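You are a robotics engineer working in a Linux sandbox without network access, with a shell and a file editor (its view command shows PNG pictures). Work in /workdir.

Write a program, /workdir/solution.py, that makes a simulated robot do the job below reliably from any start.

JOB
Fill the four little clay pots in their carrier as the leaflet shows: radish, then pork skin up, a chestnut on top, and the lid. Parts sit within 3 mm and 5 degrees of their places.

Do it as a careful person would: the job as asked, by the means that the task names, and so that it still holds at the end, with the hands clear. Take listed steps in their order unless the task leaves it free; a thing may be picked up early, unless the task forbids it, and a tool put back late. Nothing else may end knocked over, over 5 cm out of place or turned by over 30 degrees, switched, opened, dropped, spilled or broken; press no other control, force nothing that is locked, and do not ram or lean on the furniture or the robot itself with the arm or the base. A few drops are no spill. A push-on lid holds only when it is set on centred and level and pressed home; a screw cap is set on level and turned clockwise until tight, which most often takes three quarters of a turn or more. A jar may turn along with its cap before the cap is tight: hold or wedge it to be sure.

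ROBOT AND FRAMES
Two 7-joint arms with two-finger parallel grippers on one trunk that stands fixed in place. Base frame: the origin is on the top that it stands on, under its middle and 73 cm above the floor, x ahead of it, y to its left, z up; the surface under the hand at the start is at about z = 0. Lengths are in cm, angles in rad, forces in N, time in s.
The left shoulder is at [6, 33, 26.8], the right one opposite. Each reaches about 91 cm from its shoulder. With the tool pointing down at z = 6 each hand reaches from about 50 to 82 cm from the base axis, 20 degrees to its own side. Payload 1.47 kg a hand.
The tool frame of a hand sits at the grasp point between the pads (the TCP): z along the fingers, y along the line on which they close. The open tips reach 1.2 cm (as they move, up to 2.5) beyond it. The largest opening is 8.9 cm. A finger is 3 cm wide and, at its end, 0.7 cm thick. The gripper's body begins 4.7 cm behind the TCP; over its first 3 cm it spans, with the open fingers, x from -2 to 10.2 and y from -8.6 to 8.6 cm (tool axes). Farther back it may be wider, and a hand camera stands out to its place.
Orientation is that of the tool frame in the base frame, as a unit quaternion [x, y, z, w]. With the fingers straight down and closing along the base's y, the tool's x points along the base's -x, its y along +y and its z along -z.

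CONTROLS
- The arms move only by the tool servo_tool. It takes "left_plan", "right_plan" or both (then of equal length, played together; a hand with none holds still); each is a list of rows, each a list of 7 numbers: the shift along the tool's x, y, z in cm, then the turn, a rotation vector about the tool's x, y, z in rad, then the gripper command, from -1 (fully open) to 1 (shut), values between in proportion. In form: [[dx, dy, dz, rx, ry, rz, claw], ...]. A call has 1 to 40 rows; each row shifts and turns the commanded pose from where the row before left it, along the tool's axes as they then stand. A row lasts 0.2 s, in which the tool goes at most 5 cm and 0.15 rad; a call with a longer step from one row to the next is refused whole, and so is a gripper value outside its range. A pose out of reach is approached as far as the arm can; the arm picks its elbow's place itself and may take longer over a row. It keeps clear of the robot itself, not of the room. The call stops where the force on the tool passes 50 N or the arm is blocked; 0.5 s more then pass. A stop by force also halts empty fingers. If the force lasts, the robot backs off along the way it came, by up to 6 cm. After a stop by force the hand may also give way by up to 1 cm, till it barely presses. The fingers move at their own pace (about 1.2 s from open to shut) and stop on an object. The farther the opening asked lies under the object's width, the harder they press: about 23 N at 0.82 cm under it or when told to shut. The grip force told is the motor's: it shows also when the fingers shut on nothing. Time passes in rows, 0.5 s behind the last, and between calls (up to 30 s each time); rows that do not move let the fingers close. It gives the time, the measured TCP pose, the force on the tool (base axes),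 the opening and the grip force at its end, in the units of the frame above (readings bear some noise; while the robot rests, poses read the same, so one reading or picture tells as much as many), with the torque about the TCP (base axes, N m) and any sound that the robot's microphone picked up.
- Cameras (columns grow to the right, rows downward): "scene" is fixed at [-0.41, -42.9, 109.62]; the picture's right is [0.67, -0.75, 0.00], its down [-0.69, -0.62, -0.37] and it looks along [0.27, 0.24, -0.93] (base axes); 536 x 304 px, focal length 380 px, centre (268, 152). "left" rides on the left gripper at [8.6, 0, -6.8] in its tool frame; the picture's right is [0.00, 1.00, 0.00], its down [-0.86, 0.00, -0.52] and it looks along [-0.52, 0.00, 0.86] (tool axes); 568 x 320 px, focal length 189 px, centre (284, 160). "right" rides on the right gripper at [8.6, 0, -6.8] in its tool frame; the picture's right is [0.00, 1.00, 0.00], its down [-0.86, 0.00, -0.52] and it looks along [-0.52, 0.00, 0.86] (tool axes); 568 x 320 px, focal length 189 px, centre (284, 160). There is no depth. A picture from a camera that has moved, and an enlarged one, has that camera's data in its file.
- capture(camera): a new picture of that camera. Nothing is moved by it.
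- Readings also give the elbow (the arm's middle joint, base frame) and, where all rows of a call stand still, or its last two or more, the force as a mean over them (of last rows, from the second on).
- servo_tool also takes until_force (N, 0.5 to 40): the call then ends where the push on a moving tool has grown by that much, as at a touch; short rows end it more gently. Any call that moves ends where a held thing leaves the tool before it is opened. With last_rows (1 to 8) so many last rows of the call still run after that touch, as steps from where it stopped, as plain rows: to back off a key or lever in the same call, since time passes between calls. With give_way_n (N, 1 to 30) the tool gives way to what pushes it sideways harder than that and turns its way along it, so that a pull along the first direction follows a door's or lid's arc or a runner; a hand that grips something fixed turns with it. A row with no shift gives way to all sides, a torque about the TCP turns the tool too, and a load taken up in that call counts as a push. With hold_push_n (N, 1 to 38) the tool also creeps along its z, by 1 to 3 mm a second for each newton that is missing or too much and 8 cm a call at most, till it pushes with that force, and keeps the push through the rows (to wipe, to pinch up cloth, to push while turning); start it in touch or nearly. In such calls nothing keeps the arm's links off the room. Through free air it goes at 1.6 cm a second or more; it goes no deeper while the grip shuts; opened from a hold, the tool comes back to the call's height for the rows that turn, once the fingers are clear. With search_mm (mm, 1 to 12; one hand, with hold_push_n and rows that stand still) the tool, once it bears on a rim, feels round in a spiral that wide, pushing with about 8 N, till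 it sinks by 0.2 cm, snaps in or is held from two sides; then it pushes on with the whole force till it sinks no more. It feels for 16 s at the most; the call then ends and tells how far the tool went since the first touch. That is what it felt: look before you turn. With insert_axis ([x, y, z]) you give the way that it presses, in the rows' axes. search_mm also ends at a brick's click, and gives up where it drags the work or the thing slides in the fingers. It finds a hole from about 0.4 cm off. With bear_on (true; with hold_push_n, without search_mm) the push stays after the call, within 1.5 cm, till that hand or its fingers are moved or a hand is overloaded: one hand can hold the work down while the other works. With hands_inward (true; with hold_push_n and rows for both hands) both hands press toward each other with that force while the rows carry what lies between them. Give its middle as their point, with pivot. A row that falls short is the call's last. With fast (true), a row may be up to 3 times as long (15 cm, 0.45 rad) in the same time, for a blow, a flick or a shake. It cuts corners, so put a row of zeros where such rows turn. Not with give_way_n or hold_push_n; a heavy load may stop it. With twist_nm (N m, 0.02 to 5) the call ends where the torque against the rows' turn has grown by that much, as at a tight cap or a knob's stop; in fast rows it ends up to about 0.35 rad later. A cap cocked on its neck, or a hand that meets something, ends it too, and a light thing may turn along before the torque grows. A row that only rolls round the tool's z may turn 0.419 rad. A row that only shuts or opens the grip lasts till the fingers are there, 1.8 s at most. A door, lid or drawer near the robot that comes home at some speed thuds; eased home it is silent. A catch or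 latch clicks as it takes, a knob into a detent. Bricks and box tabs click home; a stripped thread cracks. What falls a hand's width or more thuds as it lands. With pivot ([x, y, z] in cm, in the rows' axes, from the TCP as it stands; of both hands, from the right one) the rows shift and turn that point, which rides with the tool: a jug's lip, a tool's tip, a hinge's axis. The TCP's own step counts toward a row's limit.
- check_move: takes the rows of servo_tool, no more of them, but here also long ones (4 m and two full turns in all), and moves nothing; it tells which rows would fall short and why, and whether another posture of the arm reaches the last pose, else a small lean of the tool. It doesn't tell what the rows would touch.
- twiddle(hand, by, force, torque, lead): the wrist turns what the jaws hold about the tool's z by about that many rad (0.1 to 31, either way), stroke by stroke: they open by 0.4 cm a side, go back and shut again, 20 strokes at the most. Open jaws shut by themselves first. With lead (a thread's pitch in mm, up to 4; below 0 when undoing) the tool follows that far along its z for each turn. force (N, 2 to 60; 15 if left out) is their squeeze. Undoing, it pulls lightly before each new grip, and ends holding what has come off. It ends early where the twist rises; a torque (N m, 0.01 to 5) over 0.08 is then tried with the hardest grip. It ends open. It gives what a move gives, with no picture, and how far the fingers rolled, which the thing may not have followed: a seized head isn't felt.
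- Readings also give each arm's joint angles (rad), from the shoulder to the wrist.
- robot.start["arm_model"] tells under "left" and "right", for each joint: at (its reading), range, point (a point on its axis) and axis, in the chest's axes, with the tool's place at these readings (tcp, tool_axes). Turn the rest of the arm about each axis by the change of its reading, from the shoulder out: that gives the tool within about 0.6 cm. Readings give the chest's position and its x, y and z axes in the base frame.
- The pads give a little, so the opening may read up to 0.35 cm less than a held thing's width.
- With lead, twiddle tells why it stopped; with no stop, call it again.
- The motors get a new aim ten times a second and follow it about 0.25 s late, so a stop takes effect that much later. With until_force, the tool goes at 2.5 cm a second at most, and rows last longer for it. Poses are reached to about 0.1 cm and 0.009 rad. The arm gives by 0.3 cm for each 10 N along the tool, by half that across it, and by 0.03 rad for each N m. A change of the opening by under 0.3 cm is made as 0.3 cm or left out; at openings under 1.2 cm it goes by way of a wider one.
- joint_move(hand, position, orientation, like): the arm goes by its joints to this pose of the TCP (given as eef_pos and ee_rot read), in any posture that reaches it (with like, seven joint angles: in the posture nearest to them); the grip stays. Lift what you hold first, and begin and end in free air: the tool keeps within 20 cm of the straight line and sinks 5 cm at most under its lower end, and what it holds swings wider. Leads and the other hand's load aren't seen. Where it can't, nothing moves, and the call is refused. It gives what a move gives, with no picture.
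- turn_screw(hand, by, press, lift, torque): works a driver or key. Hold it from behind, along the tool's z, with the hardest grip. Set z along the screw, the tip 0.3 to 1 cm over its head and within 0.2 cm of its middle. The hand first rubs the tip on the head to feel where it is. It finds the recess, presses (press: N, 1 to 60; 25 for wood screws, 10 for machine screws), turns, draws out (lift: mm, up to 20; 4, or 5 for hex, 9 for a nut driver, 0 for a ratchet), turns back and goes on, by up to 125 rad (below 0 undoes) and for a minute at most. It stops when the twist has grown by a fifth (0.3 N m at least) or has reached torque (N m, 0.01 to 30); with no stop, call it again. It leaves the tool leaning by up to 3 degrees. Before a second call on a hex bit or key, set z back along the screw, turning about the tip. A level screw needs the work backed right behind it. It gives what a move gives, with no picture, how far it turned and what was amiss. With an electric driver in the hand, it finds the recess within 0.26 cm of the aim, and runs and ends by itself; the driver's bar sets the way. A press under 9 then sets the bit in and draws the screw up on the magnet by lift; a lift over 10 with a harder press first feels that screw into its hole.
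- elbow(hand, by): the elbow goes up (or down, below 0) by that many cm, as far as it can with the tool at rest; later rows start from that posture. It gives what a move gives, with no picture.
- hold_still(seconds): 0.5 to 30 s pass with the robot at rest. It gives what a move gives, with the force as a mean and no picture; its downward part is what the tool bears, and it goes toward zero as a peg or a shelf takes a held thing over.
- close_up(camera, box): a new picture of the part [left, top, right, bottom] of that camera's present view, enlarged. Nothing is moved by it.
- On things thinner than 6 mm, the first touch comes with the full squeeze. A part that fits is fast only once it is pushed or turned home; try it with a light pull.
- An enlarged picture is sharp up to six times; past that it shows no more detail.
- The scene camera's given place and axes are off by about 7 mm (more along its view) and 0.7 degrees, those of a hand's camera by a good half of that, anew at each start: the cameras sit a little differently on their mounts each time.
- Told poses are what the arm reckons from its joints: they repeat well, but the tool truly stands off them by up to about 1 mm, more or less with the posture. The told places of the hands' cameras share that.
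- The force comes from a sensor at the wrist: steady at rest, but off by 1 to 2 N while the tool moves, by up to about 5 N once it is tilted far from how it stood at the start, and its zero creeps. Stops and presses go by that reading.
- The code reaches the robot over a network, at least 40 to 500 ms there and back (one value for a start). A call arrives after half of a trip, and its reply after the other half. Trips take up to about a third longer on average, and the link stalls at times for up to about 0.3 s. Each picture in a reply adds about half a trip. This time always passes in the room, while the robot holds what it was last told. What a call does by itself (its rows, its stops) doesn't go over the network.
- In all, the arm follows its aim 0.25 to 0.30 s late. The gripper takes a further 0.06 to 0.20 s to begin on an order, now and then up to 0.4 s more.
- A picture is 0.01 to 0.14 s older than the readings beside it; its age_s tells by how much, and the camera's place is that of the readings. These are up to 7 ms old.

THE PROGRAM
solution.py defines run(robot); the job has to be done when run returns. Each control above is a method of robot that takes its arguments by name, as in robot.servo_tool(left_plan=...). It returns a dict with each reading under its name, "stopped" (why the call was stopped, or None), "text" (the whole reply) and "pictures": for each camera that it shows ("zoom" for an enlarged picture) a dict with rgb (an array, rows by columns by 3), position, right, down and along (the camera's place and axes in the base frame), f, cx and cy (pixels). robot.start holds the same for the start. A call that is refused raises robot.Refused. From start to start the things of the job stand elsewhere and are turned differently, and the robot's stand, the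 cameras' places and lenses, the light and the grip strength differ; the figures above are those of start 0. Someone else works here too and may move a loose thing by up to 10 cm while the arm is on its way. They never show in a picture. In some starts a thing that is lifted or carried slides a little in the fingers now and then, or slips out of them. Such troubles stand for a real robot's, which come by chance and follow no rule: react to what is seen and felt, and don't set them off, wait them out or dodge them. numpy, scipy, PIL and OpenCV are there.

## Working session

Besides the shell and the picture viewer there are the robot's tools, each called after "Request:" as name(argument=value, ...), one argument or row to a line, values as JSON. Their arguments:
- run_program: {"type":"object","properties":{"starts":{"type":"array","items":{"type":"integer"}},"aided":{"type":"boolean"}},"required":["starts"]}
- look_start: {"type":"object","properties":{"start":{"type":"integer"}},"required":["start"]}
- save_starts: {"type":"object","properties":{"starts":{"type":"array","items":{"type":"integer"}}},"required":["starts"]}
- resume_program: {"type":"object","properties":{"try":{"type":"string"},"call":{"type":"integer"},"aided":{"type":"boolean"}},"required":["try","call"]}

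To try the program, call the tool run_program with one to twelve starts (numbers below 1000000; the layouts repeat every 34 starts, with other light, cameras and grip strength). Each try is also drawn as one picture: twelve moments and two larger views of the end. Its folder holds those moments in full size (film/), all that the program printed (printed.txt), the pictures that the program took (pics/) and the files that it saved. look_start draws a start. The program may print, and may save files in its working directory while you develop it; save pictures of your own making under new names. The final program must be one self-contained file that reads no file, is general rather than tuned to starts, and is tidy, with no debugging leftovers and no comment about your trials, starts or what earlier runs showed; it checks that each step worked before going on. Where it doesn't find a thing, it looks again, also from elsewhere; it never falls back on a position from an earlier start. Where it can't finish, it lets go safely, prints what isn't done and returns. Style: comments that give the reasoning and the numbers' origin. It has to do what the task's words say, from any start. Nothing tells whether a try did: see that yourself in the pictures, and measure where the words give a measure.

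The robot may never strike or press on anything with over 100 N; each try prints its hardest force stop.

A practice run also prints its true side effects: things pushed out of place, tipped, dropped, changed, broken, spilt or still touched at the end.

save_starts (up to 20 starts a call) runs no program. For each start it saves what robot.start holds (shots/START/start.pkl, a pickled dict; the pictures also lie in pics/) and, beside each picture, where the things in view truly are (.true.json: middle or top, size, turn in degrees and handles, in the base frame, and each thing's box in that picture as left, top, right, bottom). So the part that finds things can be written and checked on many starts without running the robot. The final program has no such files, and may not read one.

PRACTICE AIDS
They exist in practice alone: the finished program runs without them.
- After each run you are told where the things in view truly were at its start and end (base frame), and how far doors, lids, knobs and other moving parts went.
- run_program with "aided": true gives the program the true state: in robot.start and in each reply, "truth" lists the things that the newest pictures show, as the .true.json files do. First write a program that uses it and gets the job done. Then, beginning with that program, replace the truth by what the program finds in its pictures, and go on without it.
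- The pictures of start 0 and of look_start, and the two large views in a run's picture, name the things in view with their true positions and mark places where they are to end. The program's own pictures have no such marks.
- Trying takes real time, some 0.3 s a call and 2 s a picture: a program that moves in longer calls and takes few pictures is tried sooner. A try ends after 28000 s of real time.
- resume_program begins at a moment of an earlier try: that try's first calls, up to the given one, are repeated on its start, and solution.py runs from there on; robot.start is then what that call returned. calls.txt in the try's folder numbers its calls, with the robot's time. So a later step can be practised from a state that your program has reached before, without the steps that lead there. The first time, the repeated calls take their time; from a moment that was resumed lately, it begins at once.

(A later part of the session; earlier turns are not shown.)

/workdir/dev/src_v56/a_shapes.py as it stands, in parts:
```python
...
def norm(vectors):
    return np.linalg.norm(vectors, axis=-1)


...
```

Request:
run_program(
  starts=[113,114,115,116,117,118,119,120,121,122,123,124],
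)

```text
start 113: the program ran to its end; ended at 1057 s after 709 calls; force stops 0; side effects: none; picture: runs/060_start113/film.png
truly, at the start (base frame, cm): bamboo carrier middle [29.6, -10.2, 1.0], turned -84.0 degrees; little clay pot middle [25.9, 9.2, 3.1], turned 3.0 degrees; radish round middle [47.9, 23.9, 1.3], turned -90.0 degrees; braised pork square middle [48.5, -10.1, 1.8], turned -87.0 degrees; glazed chestnut middle [22.4, -54.1, 1.4], turned -86.0 degrees; little clay lid middle [23.0, -27.6, 1.9], turned -87.0 degrees; little clay pot middle [11.9, 18.1, 3.1], turned -130.0 degrees; radish round middle [47.9, 16.7, 1.3], turned -90.0 degrees; braised pork square middle [48.3, -16.7, 1.8], turned -97.0 degrees; glazed chestnut middle [28.4, -53.7, 1.4], turned -36.0 degrees; little clay lid middle [23.8, -43.0, 1.9], turned -82.0 degrees; little clay pot middle [37.3, 8.5, 3.1], turned 4.0 degrees; radish round middle [47.9, 9.5, 1.3], turned -90.0 degrees; braised pork square middle [48.2, -23.3, 1.8], turned -89.0 degrees; glazed chestnut middle [34.3, -53.3, 1.4], turned 14.0 degrees; little clay lid middle [36.4, -28.9, 1.9], turned -109.0 degrees
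truly, at the end (base frame, cm): bamboo carrier middle [29.6, -10.2, 1.0], turned -84.0 degrees; little clay pot middle [35.4, -14.8, 4.1], turned 97.0 degrees; radish round middle [34.1, -4.5, 2.4], turned -127.0 degrees; braised pork square middle [24.0, -5.6, 4.4], turned -83.0 degrees; little clay lid middle [34.1, -4.5, 8.5], turned -61.0 degrees; little clay pot middle [34.2, -4.5, 4.1], turned -84.0 degrees; radish round middle [35.4, -14.7, 2.4], turned -126.0 degrees; braised pork square middle [25.1, -16.0, 4.4], turned -84.0 degrees; glazed chestnut middle [34.2, -4.3, 6.6], turned -84.0 degrees; little clay lid middle [35.4, -14.7, 8.5], turned -21.0 degrees; little clay pot middle [25.1, -15.9, 4.1], turned -83.0 degrees; braised pork square middle [34.2, -4.5, 4.4], turned -84.0 degrees; glazed chestnut middle [23.9, -5.6, 6.6], turned -84.0 degrees; little clay lid middle [23.9, -5.7, 8.5], turned -60.0 degrees; little clay pot middle [23.9, -5.6, 4.1], turned -83.0 degrees; braised pork square middle [35.5, -14.7, 4.4], turned -83.0 degrees
Trying again: the radish does not lie as it seemed to
All four pots are filled and lidded.

start 114: the program ran to its end; ended at 1420 s after 803 calls; force stops 0; side effects: none; picture: runs/060_start114/film.png
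truly, at the start (base frame, cm): bamboo carrier middle [29.8, -9.6, 1.0], turned -84.0 degrees; little clay pot middle [22.9, 9.5, 3.1], turned -26.0 degrees; radish round middle [48.0, 23.3, 1.3], turned -90.0 degrees; braised pork square middle [46.9, -8.5, 1.8], turned -85.0 degrees; glazed chestnut middle [21.9, -55.3, 1.4], turned -73.0 degrees; little clay lid middle [21.1, -27.6, 1.9], turned -83.0 degrees; little clay pot middle [22.3, 25.0, 3.1], turned 91.0 degrees; radish round middle [48.0, 16.1, 1.3], turned -90.0 degrees; braised pork square middle [47.0, -15.1, 1.8], turned -95.0 degrees; glazed chestnut middle [27.6, -53.5, 1.4], turned -23.0 degrees; little clay lid middle [27.3, -38.7, 1.9], turned -101.0 degrees; little clay pot middle [36.3, 9.8, 3.1], turned 0.0 degrees; radish round middle [48.0, 8.9, 1.3], turned -90.0 degrees; braised pork square middle [47.1, -21.7, 1.8], turned -87.0 degrees; glazed chestnut middle [33.2, -51.7, 1.4], turned 27.0 degrees; little clay lid middle [37.3, -27.2, 1.9], turned -86.0 degrees
truly, at the end (base frame, cm): bamboo carrier middle [29.8, -9.6, 1.0], turned -84.0 degrees; little clay pot middle [35.6, -14.1, 4.1], turned -83.0 degrees; radish round middle [34.4, -3.7, 2.4], turned -129.0 degrees; braised pork square middle [24.2, -4.9, 4.4], turned -84.0 degrees; little clay lid middle [34.6, -3.8, 8.5], turned -61.0 degrees; little clay pot middle [34.5, -3.8, 4.1], turned 97.0 degrees; radish round middle [24.0, -4.9, 2.4], turned -133.0 degrees; braised pork square middle [25.3, -15.2, 4.4], turned -84.0 degrees; little clay lid middle [35.6, -14.1, 8.5], turned -54.0 degrees; little clay pot middle [25.3, -15.3, 4.1], turned -84.0 degrees; braised pork square middle [34.5, -3.7, 4.4], turned -84.0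 degrees; little clay lid middle [24.1, -4.9, 8.5], turned -39.0 degrees; little clay pot middle [24.1, -5.0, 4.1], turned 96.0 degrees; radish round middle [35.6, -14.1, 2.4], turned -117.0 degrees; braised pork square middle [35.5, -14.1, 4.4], turned -84.0 degrees; little clay lid middle [25.2, -15.3, 8.5], turned -48.0 degrees
Trying again: the pot slipped out of the fingers
Trying again: the radish slipped out of the fingers
Trying again: the radish slipped out of the fingers
All four pots are filled and lidded.

start 115: the program ran to its end; ended at 907 s after 634 calls; force stops 0; side effects: none; picture: runs/060_start115/film.png
truly, at the start (base frame, cm): bamboo carrier middle [32.3, -10.0, 1.0], turned -90.0 degrees; radish round middle [48.0, 23.3, 1.3], turned -90.0 degrees; braised pork square middle [49.3, -9.6, 1.8], turned -86.0 degrees; glazed chestnut middle [30.5, -56.4, 1.4], turned -71.0 degrees; little clay lid middle [27.8, -27.8, 1.9], turned -91.0 degrees; little clay pot middle [10.8, 11.2, 3.1], turned 169.0 degrees; radish round middle [48.0, 16.1, 1.3], turned -90.0 degrees; braised pork square middle [49.3, -16.2, 1.8], turned -96.0 degrees; glazed chestnut middle [36.1, -54.6, 1.4], turned -21.0 degrees; little clay lid middle [31.7, -38.5, 1.9], turned -93.0 degrees; little clay pot middle [36.0, 7.2, 3.1], turned 0.0 degrees; radish round middle [48.0, 8.9, 1.3], turned -90.0 degrees; braised pork square middle [49.3, -22.8, 1.8], turned -88.0 degrees; glazed chestnut middle [41.7, -52.5, 1.4], turned 29.0 degrees; little clay lid middle [38.3, -28.7, 1.9], turned -90.0 degrees; little clay pot middle [35.7, 25.3, 3.1], turned -176.0 degrees
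truly, at the end (base frame, cm): bamboo carrier middle [32.3, -10.0, 1.0], turned -90.0 degrees; little clay pot middle [37.5, -15.2, 4.1], turned 90.0 degrees; radish round middle [37.4, -4.8, 2.4], turned -127.0 degrees; braised pork square middle [27.1, -15.3, 4.4], turned -90.0 degrees; little clay pot middle [37.5, -4.8, 4.1], turned -90.0 degrees; radish round middle [27.1, -4.8, 2.4], turned -127.0 degrees; braised pork square middle [27.1, -4.8, 4.4], turned -89.0 degrees; little clay lid middle [37.5, -15.2, 8.5], turned -52.0 degrees; little clay pot middle [27.1, -15.2, 4.1], turned -90.0 degrees; radish round middle [37.4, -15.2, 2.4], turned -119.0 degrees; braised pork square middle [37.5, -4.8, 4.4], turned -89.0 degrees; little clay pot middle [27.1, -4.8, 4.1], turned 90.0 degrees; little clay lid middle [27.1, -15.3, 8.5], turned -110.0 degrees
All four pots are filled and lidded.

start 116: the program ran to its end; ended at 1067 s after 742 calls; force stops 0; side effects: none; picture: runs/060_start116/film.png
truly, at the start (base frame, cm): bamboo carrier middle [31.2, -19.9, 1.0], turned -89.0 degrees; little clay pot middle [22.8, -0.9, 3.1], turned -15.0 degrees; radish round middle [48.0, 13.3, 1.3], turned -90.0 degrees; braised pork square middle [48.8, -21.2, 1.8], turned -86.0 degrees; glazed chestnut middle [19.5, -64.6, 1.4], turned -81.0 degrees; little clay lid middle [26.3, -39.9, 1.9], turned -81.0 degrees; radish round middle [48.0, 6.1, 1.3], turned -90.0 degrees; braised pork square middle [48.7, -27.8, 1.8], turned -96.0 degrees; glazed chestnut middle [25.4, -63.7, 1.4], turned -31.0 degrees; little clay lid middle [11.8, -47.4, 1.9], turned -141.0 degrees; little clay pot middle [36.0, -1.6, 3.1], turned 13.0 degrees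; radish round middle [48.0, -1.1, 1.3], turned -90.0 degrees; braised pork square middle [48.7, -34.4, 1.8], turned -88.0 degrees; glazed chestnut middle [31.2, -62.6, 1.4], turned 19.0 degrees; little clay lid middle [38.1, -38.5, 1.9], turned -94.0 degrees; little clay pot middle [36.2, 12.1, 3.1], turned 2.0 degrees
truly, at the end (base frame, cm): bamboo carrier middle [31.2, -19.9, 1.0], turned -89.0 degrees; little clay pot middle [36.4, -25.1, 4.1], turned -90.0 degrees; radish round middle [26.0, -14.7, 2.4], turned -134.0 degrees; braised pork square middle [25.9, -14.7, 4.4], turned -89.0 degrees; little clay lid middle [36.4, -14.8, 8.5], turned -31.0 degrees; little clay pot middle [36.4, -14.8, 4.1], turned 90.0 degrees; radish round middle [36.4, -14.7, 2.4], turned -119.0 degrees; little clay lid middle [36.4, -25.1, 8.5], turned -52.0 degrees; little clay pot middle [26.0, -25.2, 4.1], turned 91.0 degrees; radish round middle [36.4, -25.0, 2.4], turned -114.0 degrees; little clay lid middle [25.9, -14.8, 8.5], turned -42.0 degrees; little clay pot middle [26.0, -14.8, 4.1], turned -89.0 degrees; radish round middle [26.0, -25.2, 2.4], turned -119.0 degrees; little clay lid middle [26.1, -25.2, 8.5], turned -39.0 degrees
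Trying again: the radish slipped out of the fingers
Trying again: the fingers did not get hold of the radish
All four pots are filled and lidded.

start 117: the program ran to its end; ended at 1125 s after 704 calls; force stops 0; side effects: none; picture: runs/060_start117/film.png
truly, at the start (base frame, cm): bamboo carrier middle [29.7, -21.0, 1.0], turned -88.0 degrees; little clay pot middle [19.7, 0.6, 3.1], turned 11.0 degrees; radish round middle [48.0, 13.3, 1.3], turned -90.0 degrees; braised pork square middle [48.9, -19.8, 1.8], turned -88.0 degrees; glazed chestnut middle [14.5, -61.8, 1.4], turned -99.0 degrees; little clay lid middle [25.7, -37.8, 1.9], turned -91.0 degrees; radish round middle [48.0, 6.1, 1.3], turned -90.0 degrees; braised pork square middle [48.8, -26.4, 1.8], turned -98.0 degrees; glazed chestnut middle [20.3, -62.7, 1.4], turned -49.0 degrees; little clay lid middle [16.6, -49.6, 1.9], turned -34.0 degrees; little clay pot middle [37.1, -3.3, 3.1], turned -4.0 degrees; radish round middle [48.0, -1.1, 1.3], turned -90.0 degrees; braised pork square middle [48.6, -33.0, 1.8], turned -90.0 degrees; glazed chestnut middle [26.2, -63.6, 1.4], turned 1.0 degrees; little clay lid middle [57.1, -53.8, 1.9], turned 14.0 degrees; little clay pot middle [37.1, 7.8, 3.1], turned 8.0 degrees
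truly, at the end (base frame, cm): bamboo carrier middle [29.7, -21.0, 1.0], turned -88.0 degrees; little clay pot middle [35.1, -26.0, 4.1], turned 92.0 degrees; radish round middle [34.8, -15.6, 2.4], turned -125.0 degrees; braised pork square middle [24.8, -26.3, 4.4], turned -88.0 degrees; little clay lid middle [34.9, -15.7, 8.5], turned -47.0 degrees; little clay pot middle [34.8, -15.7, 4.1], turned 92.0 degrees; radish round middle [24.4, -16.1, 2.4], turned -128.0 degrees; little clay lid middle [35.2, -26.0, 8.5], turned 37.0 degrees; little clay pot middle [24.8, -26.4, 4.1], turned -88.0 degrees; radish round middle [35.1, -26.0, 2.4], turned -112.0 degrees; little clay lid middle [24.9, -26.4, 8.5], turned 55.0 degrees; little clay pot middle [24.4, -16.0, 4.1], turned -88.0 degrees; radish round middle [24.7, -26.4, 2.4], turned -114.0 degrees; little clay lid middle [24.4, -15.9, 8.5], turned 77.0 degrees
All four pots are filled and lidded.

start 118: the program ran to its end; ended at 1134 s after 721 calls; force stops 0; side effects: none; picture: runs/060_start118/film.png
truly, at the start (base frame, cm): bamboo carrier middle [31.0, -21.1, 1.0], turned -90.0 degrees; little clay pot middle [15.0, -2.3, 3.1], turned -31.0 degrees; radish round middle [48.0, 13.3, 1.3], turned -90.0 degrees; braised pork square middle [49.1, -19.3, 1.8], turned -86.0 degrees; glazed chestnut middle [31.7, -60.6, 1.4], turned -102.0 degrees; little clay lid middle [22.2, -40.9, 1.9], turned -130.0 degrees; little clay pot middle [8.3, 11.0, 3.1], turned 85.0 degrees; radish round middle [48.0, 6.1, 1.3], turned -90.0 degrees; braised pork square middle [49.1, -25.9, 1.8], turned -96.0 degrees; glazed chestnut middle [37.5, -61.9, 1.4], turned -52.0 degrees; little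 clay lid middle [20.2, -54.0, 1.9], turned -2.0 degrees; little clay pot middle [32.4, -0.8, 3.1], turned -4.0 degrees; radish round middle [48.0, -1.1, 1.3], turned -90.0 degrees; braised pork square middle [49.2, -32.5, 1.8], turned -88.0 degrees; glazed chestnut middle [43.3, -63.0, 1.4], turned -2.0 degrees; little clay lid middle [34.3, -37.9, 1.9], turned -90.0 degrees
truly, at the end (base frame, cm): bamboo carrier middle [31.0, -21.1, 1.0], turned -90.0 degrees; little clay pot middle [36.2, -26.3, 4.1], turned -90.0 degrees; radish round middle [36.2, -15.8, 2.4], turned -123.0 degrees; braised pork square middle [25.8, -26.3, 4.4], turned -90.0 degrees; glazed chestnut middle [25.9, -15.8, 6.6], turned -90.0 degrees; little clay lid middle [36.2, -15.8, 8.5], turned -82.0 degrees; little clay pot middle [36.2, -15.8, 4.1], turned 90.0 degrees; braised pork square middle [25.7, -15.8, 4.4], turned -91.0 degrees; glazed chestnut middle [36.2, -15.8, 6.6], turned -91.0 degrees; little clay lid middle [36.2, -26.3, 8.5], turned 66.0 degrees; little clay pot middle [25.8, -26.3, 4.1], turned -90.0 degrees; radish round middle [36.2, -26.1, 2.4], turned -112.0 degrees; braised pork square middle [36.2, -15.9, 4.4], turned -90.0 degrees; glazed chestnut middle [25.7, -26.3, 6.6], turned -92.0 degrees; little clay lid middle [25.8, -15.8, 8.5], turned -39.0 degrees; little clay pot middle [25.8, -15.8, 4.1], turned -90.0 degrees
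Trying again: the pot does not lie as it seemed to
All four pots are filled and lidded.

start 119: the program ran to its end; ended at 1267 s after 675 calls; force stops 0; side effects: none; picture: runs/060_start119/film.png
truly, at the start (base frame, cm): bamboo carrier middle [30.9, -20.2, 1.0], turned -86.0 degrees; little clay pot middle [20.5, -2.1, 3.1], turned -1.0 degrees; radish round middle [48.0, 13.3, 1.3], turned -90.0 degrees; braised pork square middle [49.3, -19.6, 1.8], turned -86.0 degrees; glazed chestnut middle [18.4, -61.2, 1.4], turned -86.0 degrees; little clay lid middle [18.5, -39.4, 1.9], turned -86.0 degrees; little clay pot middle [19.1, 13.2, 3.1], turned 150.0 degrees; radish round middle [48.0, 6.1, 1.3], turned -90.0 degrees; braised pork square middle [49.3, -26.2, 1.8], turned -96.0 degrees; glazed chestnut middle [24.4, -60.8, 1.4], turned -36.0 degrees; little clay lid middle [21.3, -50.1, 1.9], turned 11.0 degrees; little clay pot middle [36.5, -1.1, 3.1], turned 6.0 degrees; radish round middle [48.0, -1.1, 1.3], turned -90.0 degrees; braised pork square middle [49.3, -32.8, 1.8], turned -88.0 degrees; glazed chestnut middle [30.3, -60.3, 1.4], turned 14.0 degrees; little clay lid middle [30.0, -38.5, 1.9], turned -87.0 degrees
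truly, at the end (base frame, cm): bamboo carrier middle [30.9, -20.2, 1.0], turned -86.0 degrees; little clay pot middle [36.4, -24.9, 4.1], turned 94.0 degrees; radish round middle [35.8, -14.7, 2.4], turned -120.0 degrees; braised pork square middle [25.3, -15.5, 4.4], turned -86.0 degrees; glazed chestnut middle [26.0, -25.7, 6.6], turned -86.0 degrees; little clay lid middle [25.4, -15.4, 8.5], turned -16.0 degrees; little clay pot middle [35.6, -14.7, 4.1], turned 94.0 degrees; radish round middle [36.4, -25.0, 2.4], turned -123.0 degrees; braised pork square middle [26.1, -25.7, 4.4], turned -86.0 degrees; glazed chestnut middle [36.3, -24.9, 6.6], turned -86.0 degrees; little clay lid middle [36.5, -24.9, 8.5], turned 73.0 degrees; little clay pot middle [26.1, -25.8, 4.1], turned -86.0 degrees; braised pork square middle [35.7, -14.6, 4.4], turned -86.0 degrees; glazed chestnut middle [35.7, -14.5, 6.6], turned -87.0 degrees; little clay lid middle [35.6, -14.7, 8.5], turned -42.0 degrees; little clay pot middle [25.3, -15.5, 4.1], turned -86.0 degrees
All four pots are filled and lidded.

start 120: the program ran to its end; ended at 1227 s after 678 calls; force stops 0; side effects: none; picture: runs/060_start120/film.png
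truly, at the start (base frame, cm): bamboo carrier middle [30.4, -19.4, 1.0], turned -89.0 degrees; little clay pot middle [15.6, -2.1, 3.1], turned -8.0 degrees; radish round middle [48.0, 13.3, 1.3], turned -90.0 degrees; braised pork square middle [47.5, -19.9, 1.8], turned -83.0 degrees; glazed chestnut middle [23.6, -61.2, 1.4], turned -87.0 degrees; little clay lid middle [24.2, -39.3, 1.9], turned -90.0 degrees; little clay pot middle [31.7, 14.6, 3.1], turned 32.0 degrees; radish round middle [48.0, 6.1, 1.3], turned -90.0 degrees; braised pork square middle [47.8, -26.5, 1.8], turned -93.0 degrees; glazed chestnut middle [29.6, -61.0, 1.4], turned -37.0 degrees; little clay lid middle [17.8, -50.7, 1.9], turned -82.0 degrees; little clay pot middle [28.8, -0.6, 3.1], turned 26.0 degrees; radish round middle [48.0, -1.1, 1.3], turned -90.0 degrees; braised pork square middle [48.1, -33.1, 1.8], turned -85.0 degrees; glazed chestnut middle [35.5, -60.6, 1.4], turned 13.0 degrees; little clay lid middle [34.2, -39.0, 1.9], turned -97.0 degrees
truly, at the end (base frame, cm): bamboo carrier middle [30.4, -19.4, 1.0], turned -89.0 degrees; little clay pot middle [25.3, -24.8, 4.1], turned -90.0 degrees; radish round middle [35.5, -14.3, 2.4], turned -122.0 degrees; braised pork square middle [25.1, -14.4, 4.4], turned -89.0 degrees; little clay lid middle [35.5, -14.3, 8.5], turned -31.0 degrees; little clay pot middle [25.1, -14.4, 4.1], turned 91.0 degrees; radish round middle [25.0, -14.3, 2.4], turned -124.0 degrees; braised pork square middle [25.3, -24.7, 4.4], turned -89.0 degrees; little clay lid middle [35.7, -24.5, 8.5], turned -10.0 degrees; little clay pot middle [35.7, -24.5, 4.1], turned 91.0 degrees; radish round middle [35.6, -24.6, 2.4], turned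 -114.0 degrees; little clay lid middle [25.1, -14.4, 8.5], turned -41.0 degrees; little clay pot middle [35.5, -14.2, 4.1], turned 90.0 degrees; little clay lid middle [25.2, -24.8, 8.5], turned -33.0 degrees
All four pots are filled and lidded.

start 121: the program ran to its end; ended at 1270 s after 776 calls; force stops 0; side effects: none; picture: runs/060_start121/film.png
truly, at the start (base frame, cm): bamboo carrier middle [31.0, -10.0, 1.0], turned -85.0 degrees; radish round middle [48.0, 23.3, 1.3], turned -90.0 degrees; braised pork square middle [48.2, -13.7, 1.8], turned -88.0 degrees; glazed chestnut middle [25.9, -49.6, 1.4], turned -90.0 degrees; little clay lid middle [21.0, -28.7, 1.9], turned -101.0 degrees; radish round middle [48.0, 16.1, 1.3], turned -90.0 degrees; braised pork square middle [48.0, -20.3, 1.8], turned -98.0 degrees; glazed chestnut middle [31.9, -49.7, 1.4], turned -40.0 degrees; little clay lid middle [18.2, -39.3, 1.9], turned -93.0 degrees; little clay pot middle [34.5, 8.5, 3.1], turned 6.0 degrees; radish round middle [48.0, 8.9, 1.3], turned -90.0 degrees; braised pork square middle [47.8, -26.9, 1.8], turned -90.0 degrees; glazed chestnut middle [37.9, -49.6, 1.4], turned 10.0 degrees; little clay lid middle [31.9, -28.7, 1.9], turned -78.0 degrees; little clay pot middle [32.5, 24.9, 3.1], turned 15.0 degrees; radish round middle [48.0, 1.7, 1.3], turned -90.0 degrees
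truly, at the end (base frame, cm): bamboo carrier middle [31.0, -10.0, 1.0], turned -85.0 degrees; little clay pot middle [35.6, -4.3, 4.1], turned 95.0 degrees; radish round middle [35.6, -4.3, 2.4], turned -130.0 degrees; braised pork square middle [25.3, -5.2, 4.4], turned -85.0 degrees; little clay lid middle [26.3, -15.6, 8.5], turned -70.0 degrees; little clay pot middle [36.5, -14.8, 4.1], turned -85.0 degrees; radish round middle [36.5, -14.7, 2.4], turned -124.0 degrees; braised pork square middle [26.2, -15.7, 4.4], turned -85.0 degrees; little clay lid middle [25.3, -5.2, 8.5], turned -7.0 degrees; little clay pot middle [26.3, -15.7, 4.1], turned 95.0 degrees; radish round middle [25.4, -5.2, 2.4], turned -122.0 degrees; little clay pot middle [25.3, -5.2, 4.1], turned -85.0 degrees; radish round middle [26.2, -15.7, 2.4], turned -123.0 degrees; little clay lid middle [36.5, -14.9, 8.5], turned 171.0 degrees
Trying again: the pictures of the carrier do not agree
Trying again: the lid does not lie as it seemed to
All four pots are filled and lidded.

start 122: the program ran to its end; ended at 1134 s after 697 calls; force stops 0; side effects: none; picture: runs/060_start122/film.png
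truly, at the start (base frame, cm): bamboo carrier middle [31.0, -20.2, 1.0], turned -92.0 degrees; little clay pot middle [22.0, -1.0, 3.1], turned -21.0 degrees; radish round middle [48.0, 13.3, 1.3], turned -90.0 degrees; braised pork square middle [48.2, -19.6, 1.8], turned -86.0 degrees; glazed chestnut middle [25.9, -59.6, 1.4], turned -90.0 degrees; little clay lid middle [21.8, -38.9, 1.9], turned -104.0 degrees; little clay pot middle [7.8, 10.1, 3.1], turned 94.0 degrees; radish round middle [48.0, 6.1, 1.3], turned -90.0 degrees; braised pork square middle [48.2, -26.2, 1.8], turned -96.0 degrees; glazed chestnut middle [31.9, -59.7, 1.4], turned -40.0 degrees; little clay pot middle [36.9, 1.5, 3.1], turned 10.0 degrees; radish round middle [48.0, -1.1, 1.3], turned -90.0 degrees; braised pork square middle [48.2, -32.8, 1.8], turned -88.0 degrees; glazed chestnut middle [37.8, -59.6, 1.4], turned 10.0 degrees; little clay lid middle [34.1, -45.3, 1.9], turned 66.0 degrees; little clay pot middle [27.7, 12.1, 3.1], turned 3.0 degrees
truly, at the end (base frame, cm): bamboo carrier middle [31.0, -20.2, 1.0], turned -92.0 degrees; little clay pot middle [36.0, -25.6, 4.1], turned -92.0 degrees; radish round middle [36.6, -15.3, 2.4], turned -120.0 degrees; braised pork square middle [25.7, -25.2, 4.4], turned -92.0 degrees; glazed chestnut middle [36.4, -15.3, 6.6], turned -90.0 degrees; little clay lid middle [36.6, -15.3, 8.5], turned -43.0 degrees; little clay pot middle [26.0, -14.9, 4.1], turned 88.0 degrees; braised pork square middle [26.0, -14.8, 4.4], turned -92.0 degrees; glazed chestnut middle [25.9, -14.7, 6.6], turned -93.0 degrees; little clay lid middle [36.0, -25.6, 8.5], turned -3.0 degrees; little clay pot middle [25.7, -25.2, 4.1], turned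 -91.0 degrees; radish round middle [36.0, -25.6, 2.4], turned -112.0 degrees; braised pork square middle [36.5, -15.2, 4.4], turned -91.0 degrees; glazed chestnut middle [25.6, -25.2, 6.6], turned -91.0 degrees; little clay lid middle [25.9, -14.9, 8.5], turned 132.0 degrees; little clay pot middle [36.5, -15.2, 4.1], turned 89.0 degrees
All four pots are filled and lidded.

start 123: the program ran to its end; ended at 1069 s after 680 calls; force stops 0; side effects: none; picture: runs/060_start123/film.png
truly, at the start (base frame, cm): bamboo carrier middle [29.4, -10.9, 1.0], turned -95.0 degrees; little clay pot middle [25.6, 10.4, 3.1], turned 1.0 degrees; radish round middle [48.0, 23.3, 1.3], turned -90.0 degrees; braised pork square middle [46.5, -13.3, 1.8], turned -81.0 degrees; glazed chestnut middle [20.9, -53.9, 1.4], turned -90.0 degrees; little clay lid middle [25.8, -28.0, 1.9], turned -90.0 degrees; radish round middle [48.0, 16.1, 1.3], turned -90.0 degrees; braised pork square middle [47.1, -19.9, 1.8], turned -91.0 degrees; glazed chestnut middle [26.9, -53.9, 1.4], turned -40.0 degrees; little clay lid middle [19.3, -39.4, 1.9], turned -48.0 degrees; little clay pot middle [37.3, 8.5, 3.1], turned 4.0 degrees; radish round middle [48.0, 8.9, 1.3], turned -90.0 degrees; braised pork square middle [47.6, -26.4, 1.8], turned -83.0 degrees; glazed chestnut middle [32.8, -53.9, 1.4], turned 10.0 degrees; little clay lid middle [35.0, -40.8, 1.9], turned 152.0 degrees; little clay pot middle [34.2, 27.4, 3.1], turned -113.0 degrees
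truly, at the end (base frame, cm): bamboo carrier middle [29.4, -10.9, 1.0], turned -95.0 degrees; little clay pot middle [34.1, -16.6, 4.1], turned 85.0 degrees; radish round middle [35.2, -6.3, 2.4], turned -133.0 degrees; braised pork square middle [24.8, -5.4, 4.4], turned -5.0 degrees; little clay lid middle [35.1, -6.2, 8.5], turned -62.0 degrees; little clay pot middle [35.1, -6.2, 4.1], turned 85.0 degrees; radish round middle [24.7, -5.5, 2.4], turned -134.0 degrees; little clay lid middle [34.2, -16.6, 8.5], turned -1.0 degrees; little clay pot middle [23.7, -15.7, 4.1], turned 84.0 degrees; radish round middle [34.1, -16.7, 2.4], turned -120.0 degrees; little clay lid middle [24.8, -5.4, 8.5], turned -137.0 degrees; little clay pot middle [24.7, -5.4, 4.1], turned -95.0 degrees; radish round middle [23.7, -15.8, 2.4], turned -122.0 degrees; little clay lid middle [23.8, -15.7, 8.5], turned 136.0 degrees
All four pots are filled and lidded.

start 124: the program ran to its end; ended at 1014 s after 640 calls; force stops 0; side effects: none; picture: runs/060_start124/film.png
truly, at the start (base frame, cm): bamboo carrier middle [25.1, -9.3, 1.0], turned -95.0 degrees; radish round middle [43.0, 23.3, 1.3], turned -90.0 degrees; braised pork square middle [42.9, -10.6, 1.8], turned -88.0 degrees; glazed chestnut middle [16.0, -55.5, 1.4], turned -73.0 degrees; little clay lid middle [18.2, -28.2, 1.9], turned -80.0 degrees; little clay pot middle [53.9, 22.2, 3.1], turned -95.0 degrees; radish round middle [43.0, 16.1, 1.3], turned -90.0 degrees; braised pork square middle [42.6, -17.2, 1.8], turned -98.0 degrees; glazed chestnut middle [21.7, -53.8, 1.4], turned -23.0 degrees; little clay lid middle [20.0, -39.7, 1.9], turned -101.0 degrees; little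 clay pot middle [32.3, 10.4, 3.1], turned 3.0 degrees; radish round middle [43.0, 8.9, 1.3], turned -90.0 degrees; braised pork square middle [42.3, -23.8, 1.8], turned -90.0 degrees; glazed chestnut middle [27.4, -51.9, 1.4], turned 27.0 degrees; little clay lid middle [30.7, -28.3, 1.9], turned -95.0 degrees; little clay pot middle [31.2, 22.4, 3.1], turned 34.0 degrees
truly, at the end (base frame, cm): bamboo carrier middle [25.1, -9.3, 1.0], turned -95.0 degrees; little clay pot middle [29.9, -14.8, 4.1], turned 85.0 degrees; radish round middle [30.7, -4.5, 2.4], turned -134.0 degrees; braised pork square middle [20.3, -3.6, 4.4], turned -5.0 degrees; little clay lid middle [30.6, -4.6, 8.5], turned -53.0 degrees; little clay pot middle [30.7, -4.6, 4.1], turned -95.0 degrees; radish round middle [20.3, -3.7, 2.4], turned -136.0 degrees; braised pork square middle [19.6, -14.0, 4.4], turned -94.0 degrees; little clay pot middle [19.6, -14.0, 4.1], turned -95.0 degrees; radish round middle [29.9, -14.9, 2.4], turned -126.0 degrees; little clay lid middle [20.3, -3.7, 8.5], turned -42.0 degrees; little clay pot middle [20.3, -3.7, 4.1], turned 85.0 degrees; radish round middle [19.5, -14.1, 2.4], turned -124.0 degrees; little clay lid middle [19.6, -13.9, 8.5], turned 75.0 degrees; red cake box right front ear middle [5.2, -77.6, 0.2], turned to -0.0 degrees (shut 90.0, open 0.0)
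truly, parts that move: red cake box right front ear turns from 90 (shut) to 0 (open) degrees: -0 at the start, -0 to -0 on the way, -0 at the end
All four pots are filled and lidded.
```

```bash
cd /workdir/runs/060_start122; ls; ls film | head -30; ls pics | head -8; ls pics | wc -l; cat printed.txt; tail -5 calls.txt
```

```text
calls.txt
film
film.png
pics
printed.txt
solution.py
00_0s.png
01_39s.png
02_83s.png
03_124s.png
04_185s.png
05_261s.png
06_370s.png
07_518s.png
08_711s.png
09_832s.png
10_980s.png
11_1134s.png
000_left.json
000_left.png
000_right.json
000_right.png
000_scene.json
000_scene.png
012_left.json
012_left.png
340
All four pots are filled and lidded.
693 1126.2 s servo_tool
694 1128.3 s joint_move
695 1128.5 s check_move
696 1132.5 s servo_tool
697 1134.0 s joint_move
```

View /workdir/runs/060_start122/film.png

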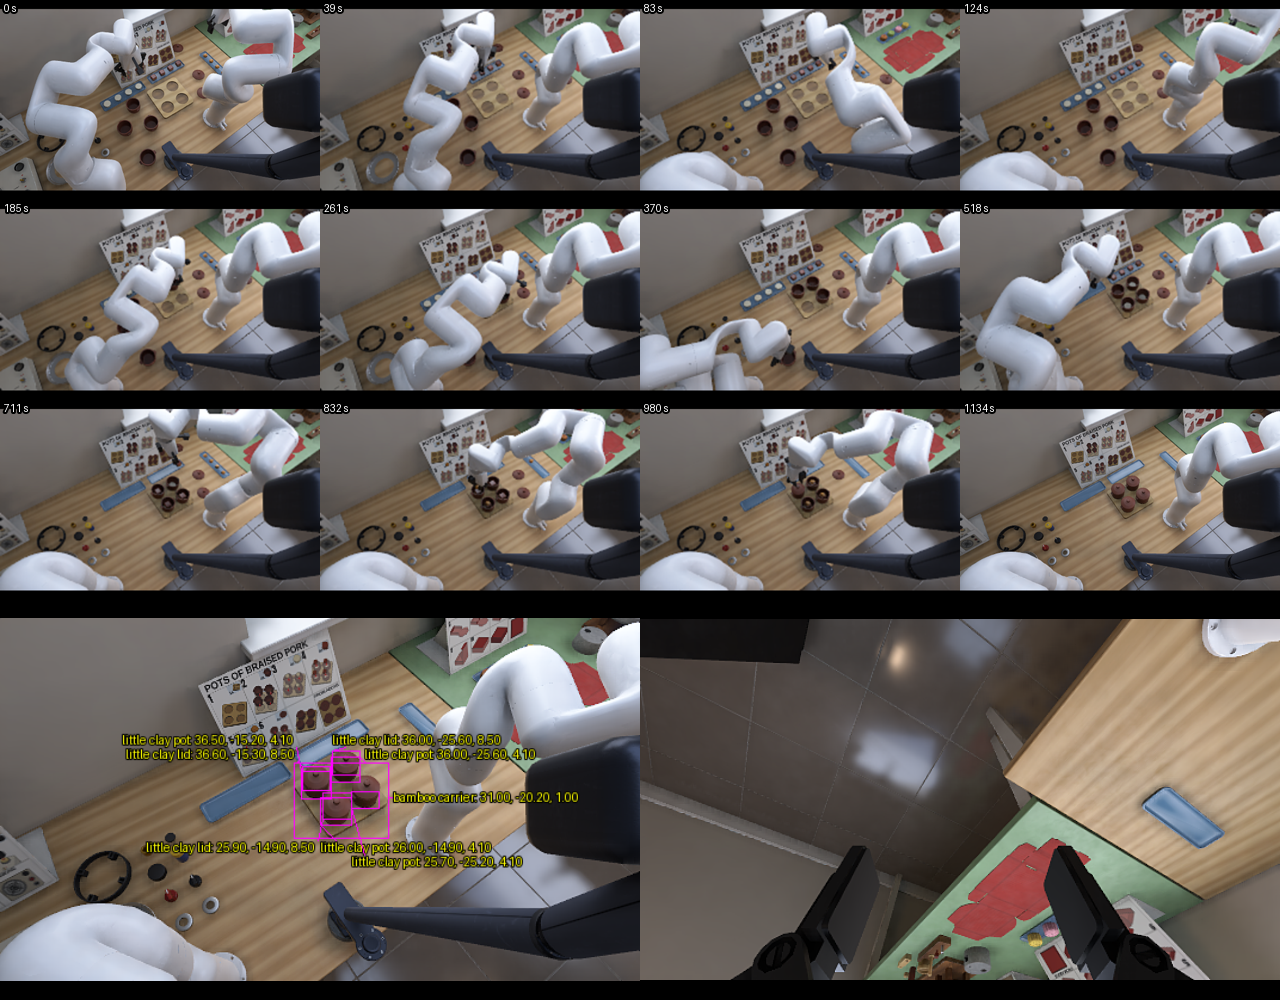

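```bash
cd /workdir/dev; cat > chk.py <<'EOF'
import numpy as np,sys
def check(name,car,parts):
    cx,cy,a=car; a=np.radians(a); R=np.array([[np.cos(a),-np.sin(a)],[np.sin(a),np.cos(a)]])
    rec=np.array([[5.2,5.2],[5.2,-5.2],[-5.2,5.2],[-5.2,-5.2]])@R.T+(cx,cy)
    worst={}
    for p in parts.split(';'):
        k,x,y,*t=p.split(); d=np.linalg.norm(rec-(float(x),float(y)),axis=1).min()
        per={'P':180,'K':90,'C':360}.get(k); e=abs((float(t[0])-car[2]+per/2)%per-per/2) if per else 0
        w=worst.setdefault(k,[0,0,0]); w[0]=max(w[0],d); w[1]=max(w[1],e); w[2]+=1
    print(name,' '.join('%s(n%d %.2f %d°)'%(k,w[2],w[0],w[1]) for k,w in sorted(worst.items())))
if __name__=='__main__':
  check(113,(29.6,-10.2,-84),'P 35.4 -14.8 97;R 34.1 -4.5;K 24.0 -5.6 -83;L 34.1 -4.5;P 34.2 -4.5 -84;R 35.4 -14.7;K 25.1 -16.0 -84;C 34.2 -4.3 -84;L 35.4 -14.7;P 25.1 -15.9 -83;K 34.2 -4.5 -84;C 23.9 -5.6 -84;L 23.9 -5.7;P 23.9 -5.6 -83;K 35.5 -14.7 -83')
  check(114,(29.8,-9.6,-84),'P 35.6 -14.1 -83;R 34.4 -3.7;K 24.2 -4.9 -84;L 34.6 -3.8;P 34.5 -3.8 97;R 24.0 -4.9;K 25.3 -15.2 -84;L 35.6 -14.1;P 25.3 -15.3 -84;K 34.5 -3.7 -84;L 24.1 -4.9;P 24.1 -5.0 96;R 35.6 -14.1;K 35.5 -14.1 -84;L 25.2 -15.3')
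  check(115,(32.3,-10.0,-90),'P 37.5 -15.2 90;R 37.4 -4.8;K 27.1 -15.3 -90;P 37.5 -4.8 -90;R 27.1 -4.8;K 27.1 -4.8 -89;L 37.5 -15.2;P 27.1 -15.2 -90;R 37.4 -15.2;K 37.5 -4.8 -89;P 27.1 -4.8 90;L 27.1 -15.3')
  check(116,(31.2,-19.9,-89),'P 36.4 -25.1 -90;R 26.0 -14.7;K 25.9 -14.7 -89;L 36.4 -14.8;P 36.4 -14.8 90;R 36.4 -14.7;L 36.4 -25.1;P 26.0 -25.2 91;R 36.4 -25.0;L 25.9 -14.8;P 26.0 -14.8 -89;R 26.0 -25.2;L 26.1 -25.2')
  check(117,(29.7,-21.0,-88),'P 35.1 -26.0 92;R 34.8 -15.6;K 24.8 -26.3 -88;L 34.9 -15.7;P 34.8 -15.7 92;R 24.4 -16.1;L 35.2 -26.0;P 24.8 -26.4 -88;R 35.1 -26.0;L 24.9 -26.4;P 24.4 -16.0 -88;R 24.7 -26.4;L 24.4 -15.9')
  check(118,(31.0,-21.1,-90),'P 36.2 -26.3 -90;R 36.2 -15.8;K 25.8 -26.3 -90;C 25.9 -15.8 -90;L 36.2 -15.8;P 36.2 -15.8 90;K 25.7 -15.8 -91;C 36.2 -15.8 -91;L 36.2 -26.3;P 25.8 -26.3 -90;R 36.2 -26.1;K 36.2 -15.9 -90;C 25.7 -26.3 -92;L 25.8 -15.8;P 25.8 -15.8 -90')
  check(119,(30.9,-20.2,-86),'P 36.4 -24.9 94;R 35.8 -14.7;K 25.3 -15.5 -86;C 26.0 -25.7 -86;L 25.4 -15.4;P 35.6 -14.7 94;R 36.4 -25.0;K 26.1 -25.7 -86;C 36.3 -24.9 -86;L 36.5 -24.9;P 26.1 -25.8 -86;K 35.7 -14.6 -86;C 35.7 -14.5 -87;L 35.6 -14.7;P 25.3 -15.5 -86')
  check(120,(30.4,-19.4,-89),'P 25.3 -24.8 -90;R 35.5 -14.3;K 25.1 -14.4 -89;L 35.5 -14.3;P 25.1 -14.4 91;R 25.0 -14.3;K 25.3 -24.7 -89;L 35.7 -24.5;P 35.7 -24.5 91;R 35.6 -24.6;L 25.1 -14.4;P 35.5 -14.2 90;L 25.2 -24.8')
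  check(121,(31.0,-10.0,-85),'P 35.6 -4.3 95;R 35.6 -4.3;K 25.3 -5.2 -85;L 26.3 -15.6;P 36.5 -14.8 -85;R 36.5 -14.7;K 26.2 -15.7 -85;L 25.3 -5.2;P 26.3 -15.7 95;R 25.4 -5.2;P 25.3 -5.2 -85;R 26.2 -15.7;L 36.5 -14.9')
  check(122,(31.0,-20.2,-92),'P 36.0 -25.6 -92;R 36.6 -15.3;K 25.7 -25.2 -92;C 36.4 -15.3 -90;L 36.6 -15.3;P 26.0 -14.9 88;K 26.0 -14.8 -92;C 25.9 -14.7 -93;L 36.0 -25.6;P 25.7 -25.2 -91;R 36.0 -25.6;K 36.5 -15.2 -91;C 25.6 -25.2 -91;L 25.9 -14.9;P 36.5 -15.2 89')
  check(123,(29.4,-10.9,-95),'P 34.1 -16.6 85;R 35.2 -6.3;K 24.8 -5.4 -5;L 35.1 -6.2;P 35.1 -6.2 85;R 24.7 -5.5;L 34.2 -16.6;P 23.7 -15.7 84;R 34.1 -16.7;L 24.8 -5.4;P 24.7 -5.4 -95;R 23.7 -15.8;L 23.8 -15.7')
  check(124,(25.1,-9.3,-95),'P 29.9 -14.8 85;R 30.7 -4.5;K 20.3 -3.6 -5;L 30.6 -4.6;P 30.7 -4.6 -95;R 20.3 -3.7;K 19.6 -14.0 -94;P 19.6 -14.0 -95;R 29.9 -14.9;L 20.3 -3.7;P 20.3 -3.7 85;R 19.5 -14.1;L 19.6 -13.9')
EOF
python3 chk.py; python3 - <<'EOF'
from PIL import Image
ims=[]
for s in range(113,125):
    im=Image.open(f'/workdir/runs/060_start{s}/film/'+sorted(__import__('os').listdir(f'/workdir/runs/060_start{s}/film'))[-1]); ims.append(im)
print(ims[0].size)
w,h=ims[0].size
W=Image.new('RGB',(4*400,3*330))
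for i,im in enumerate(ims):
    c=im.crop((int(w*.28),int(h*.12),int(w*.78),int(h*.85))).resize((400,330)); W.paste(c,(i%4*400,i//4*330))
W.save('/workdir/dev/img/ends60.png')
EOF
```

```text
113 C(n2 0.19 0°) K(n4 0.22 1°) L(n3 0.15 0°) P(n4 0.13 1°) R(n2 0.15 0°)
114 K(n4 0.20 0°) L(n4 0.19 0°) P(n4 0.15 1°) R(n3 0.19 0°)
115 K(n3 0.10 1°) L(n2 0.10 0°) P(n4 0.00 0°) R(n3 0.10 0°)
116 K(n1 0.09 0°) L(n4 0.21 0°) P(n4 0.21 1°) R(n4 0.13 0°)
117 K(n1 0.14 0°) L(n4 0.22 0°) P(n4 0.12 0°) R(n4 0.14 0°)
118 C(n3 0.14 2°) K(n3 0.14 1°) L(n3 0.10 0°) P(n4 0.10 0°) R(n2 0.20 0°)
119 C(n3 0.20 1°) K(n3 0.13 0°) L(n3 0.13 0°) P(n4 0.13 0°) R(n2 0.09 0°)
120 K(n2 0.11 0°) L(n4 0.19 0°) P(n4 0.11 1°) R(n3 0.19 0°)
121 K(n2 0.10 0°) L(n3 0.22 0°) P(n4 0.15 0°) R(n4 0.14 0°)
122 C(n3 0.15 2°) K(n3 0.12 1°) L(n3 0.25 0°) P(n4 0.12 1°) R(n2 0.25 0°)
123 K(n1 0.18 0°) L(n4 0.18 0°) P(n4 0.14 1°) R(n4 0.23 0°)
124 K(n2 0.14 1°) L(n3 0.18 0°) P(n4 0.15 0°) R(n4 0.08 0°)
(640, 400)
```

View /workdir/dev/img/ends60.png

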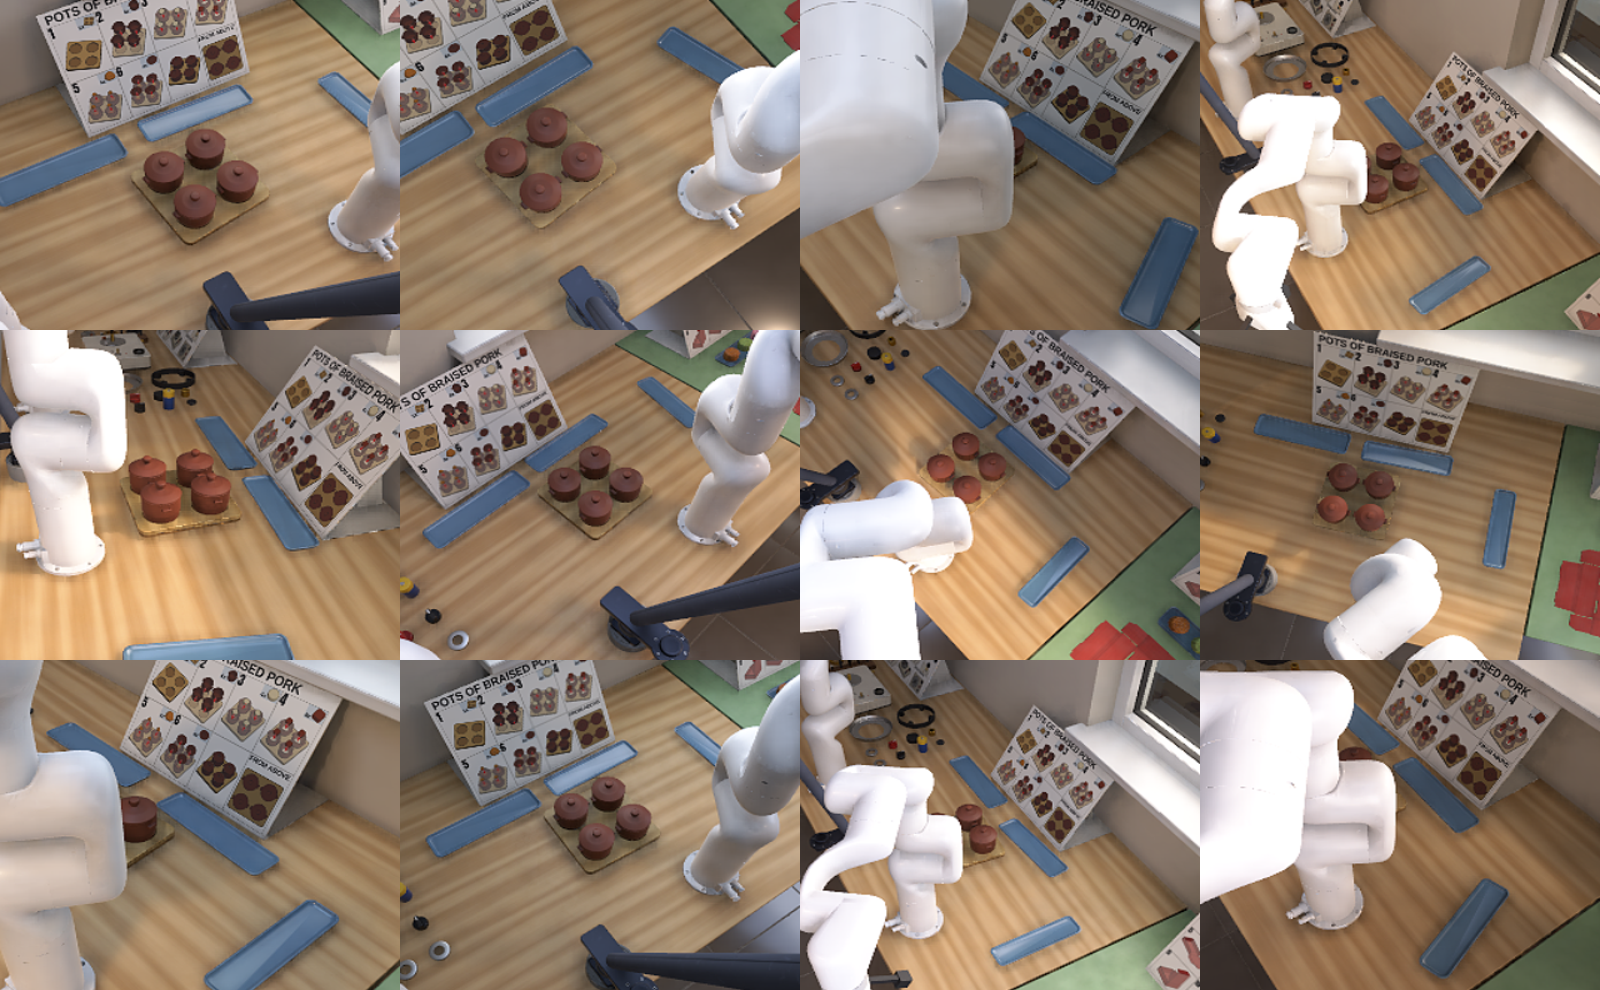

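```bash
cd /workdir/dev; ls ../runs/060_start115/pics | tail -12; cat > lastpics.py <<'EOF'
import sys,os,glob
from PIL import Image,ImageDraw
run=sys.argv[1]; starts=sys.argv[2:]
W=Image.new('RGB',(4*400,((len(starts)+1)//2)*225))
for i,s in enumerate(starts):
    fs=sorted(glob.glob(f'/workdir/runs/{run}_start{s}/pics/*.png'),key=lambda f:int(os.path.basename(f).split('_')[0]))
    wide=[f for f in fs if 'zoom' not in f][-1]
    for j,f in enumerate([wide,fs[-2]]):
        im=Image.open(f).convert('RGB').resize((400,225)); ImageDraw.Draw(im).text((4,4),s+' '+os.path.basename(f),fill=(255,255,0))
        W.paste(im,((i%2*2+j)*400,i//2*225))
W.save('img/t.png')
EOF
python3 lastpics.py 060 115 116 121 123 124 114
```

```text
660_zoom.json
660_zoom.png
663_zoom.json
663_zoom.png
668_zoom.json
668_zoom.png
671_right.json
671_right.png
678_zoom.json
678_zoom.png
681_zoom.json
681_zoom.png
```

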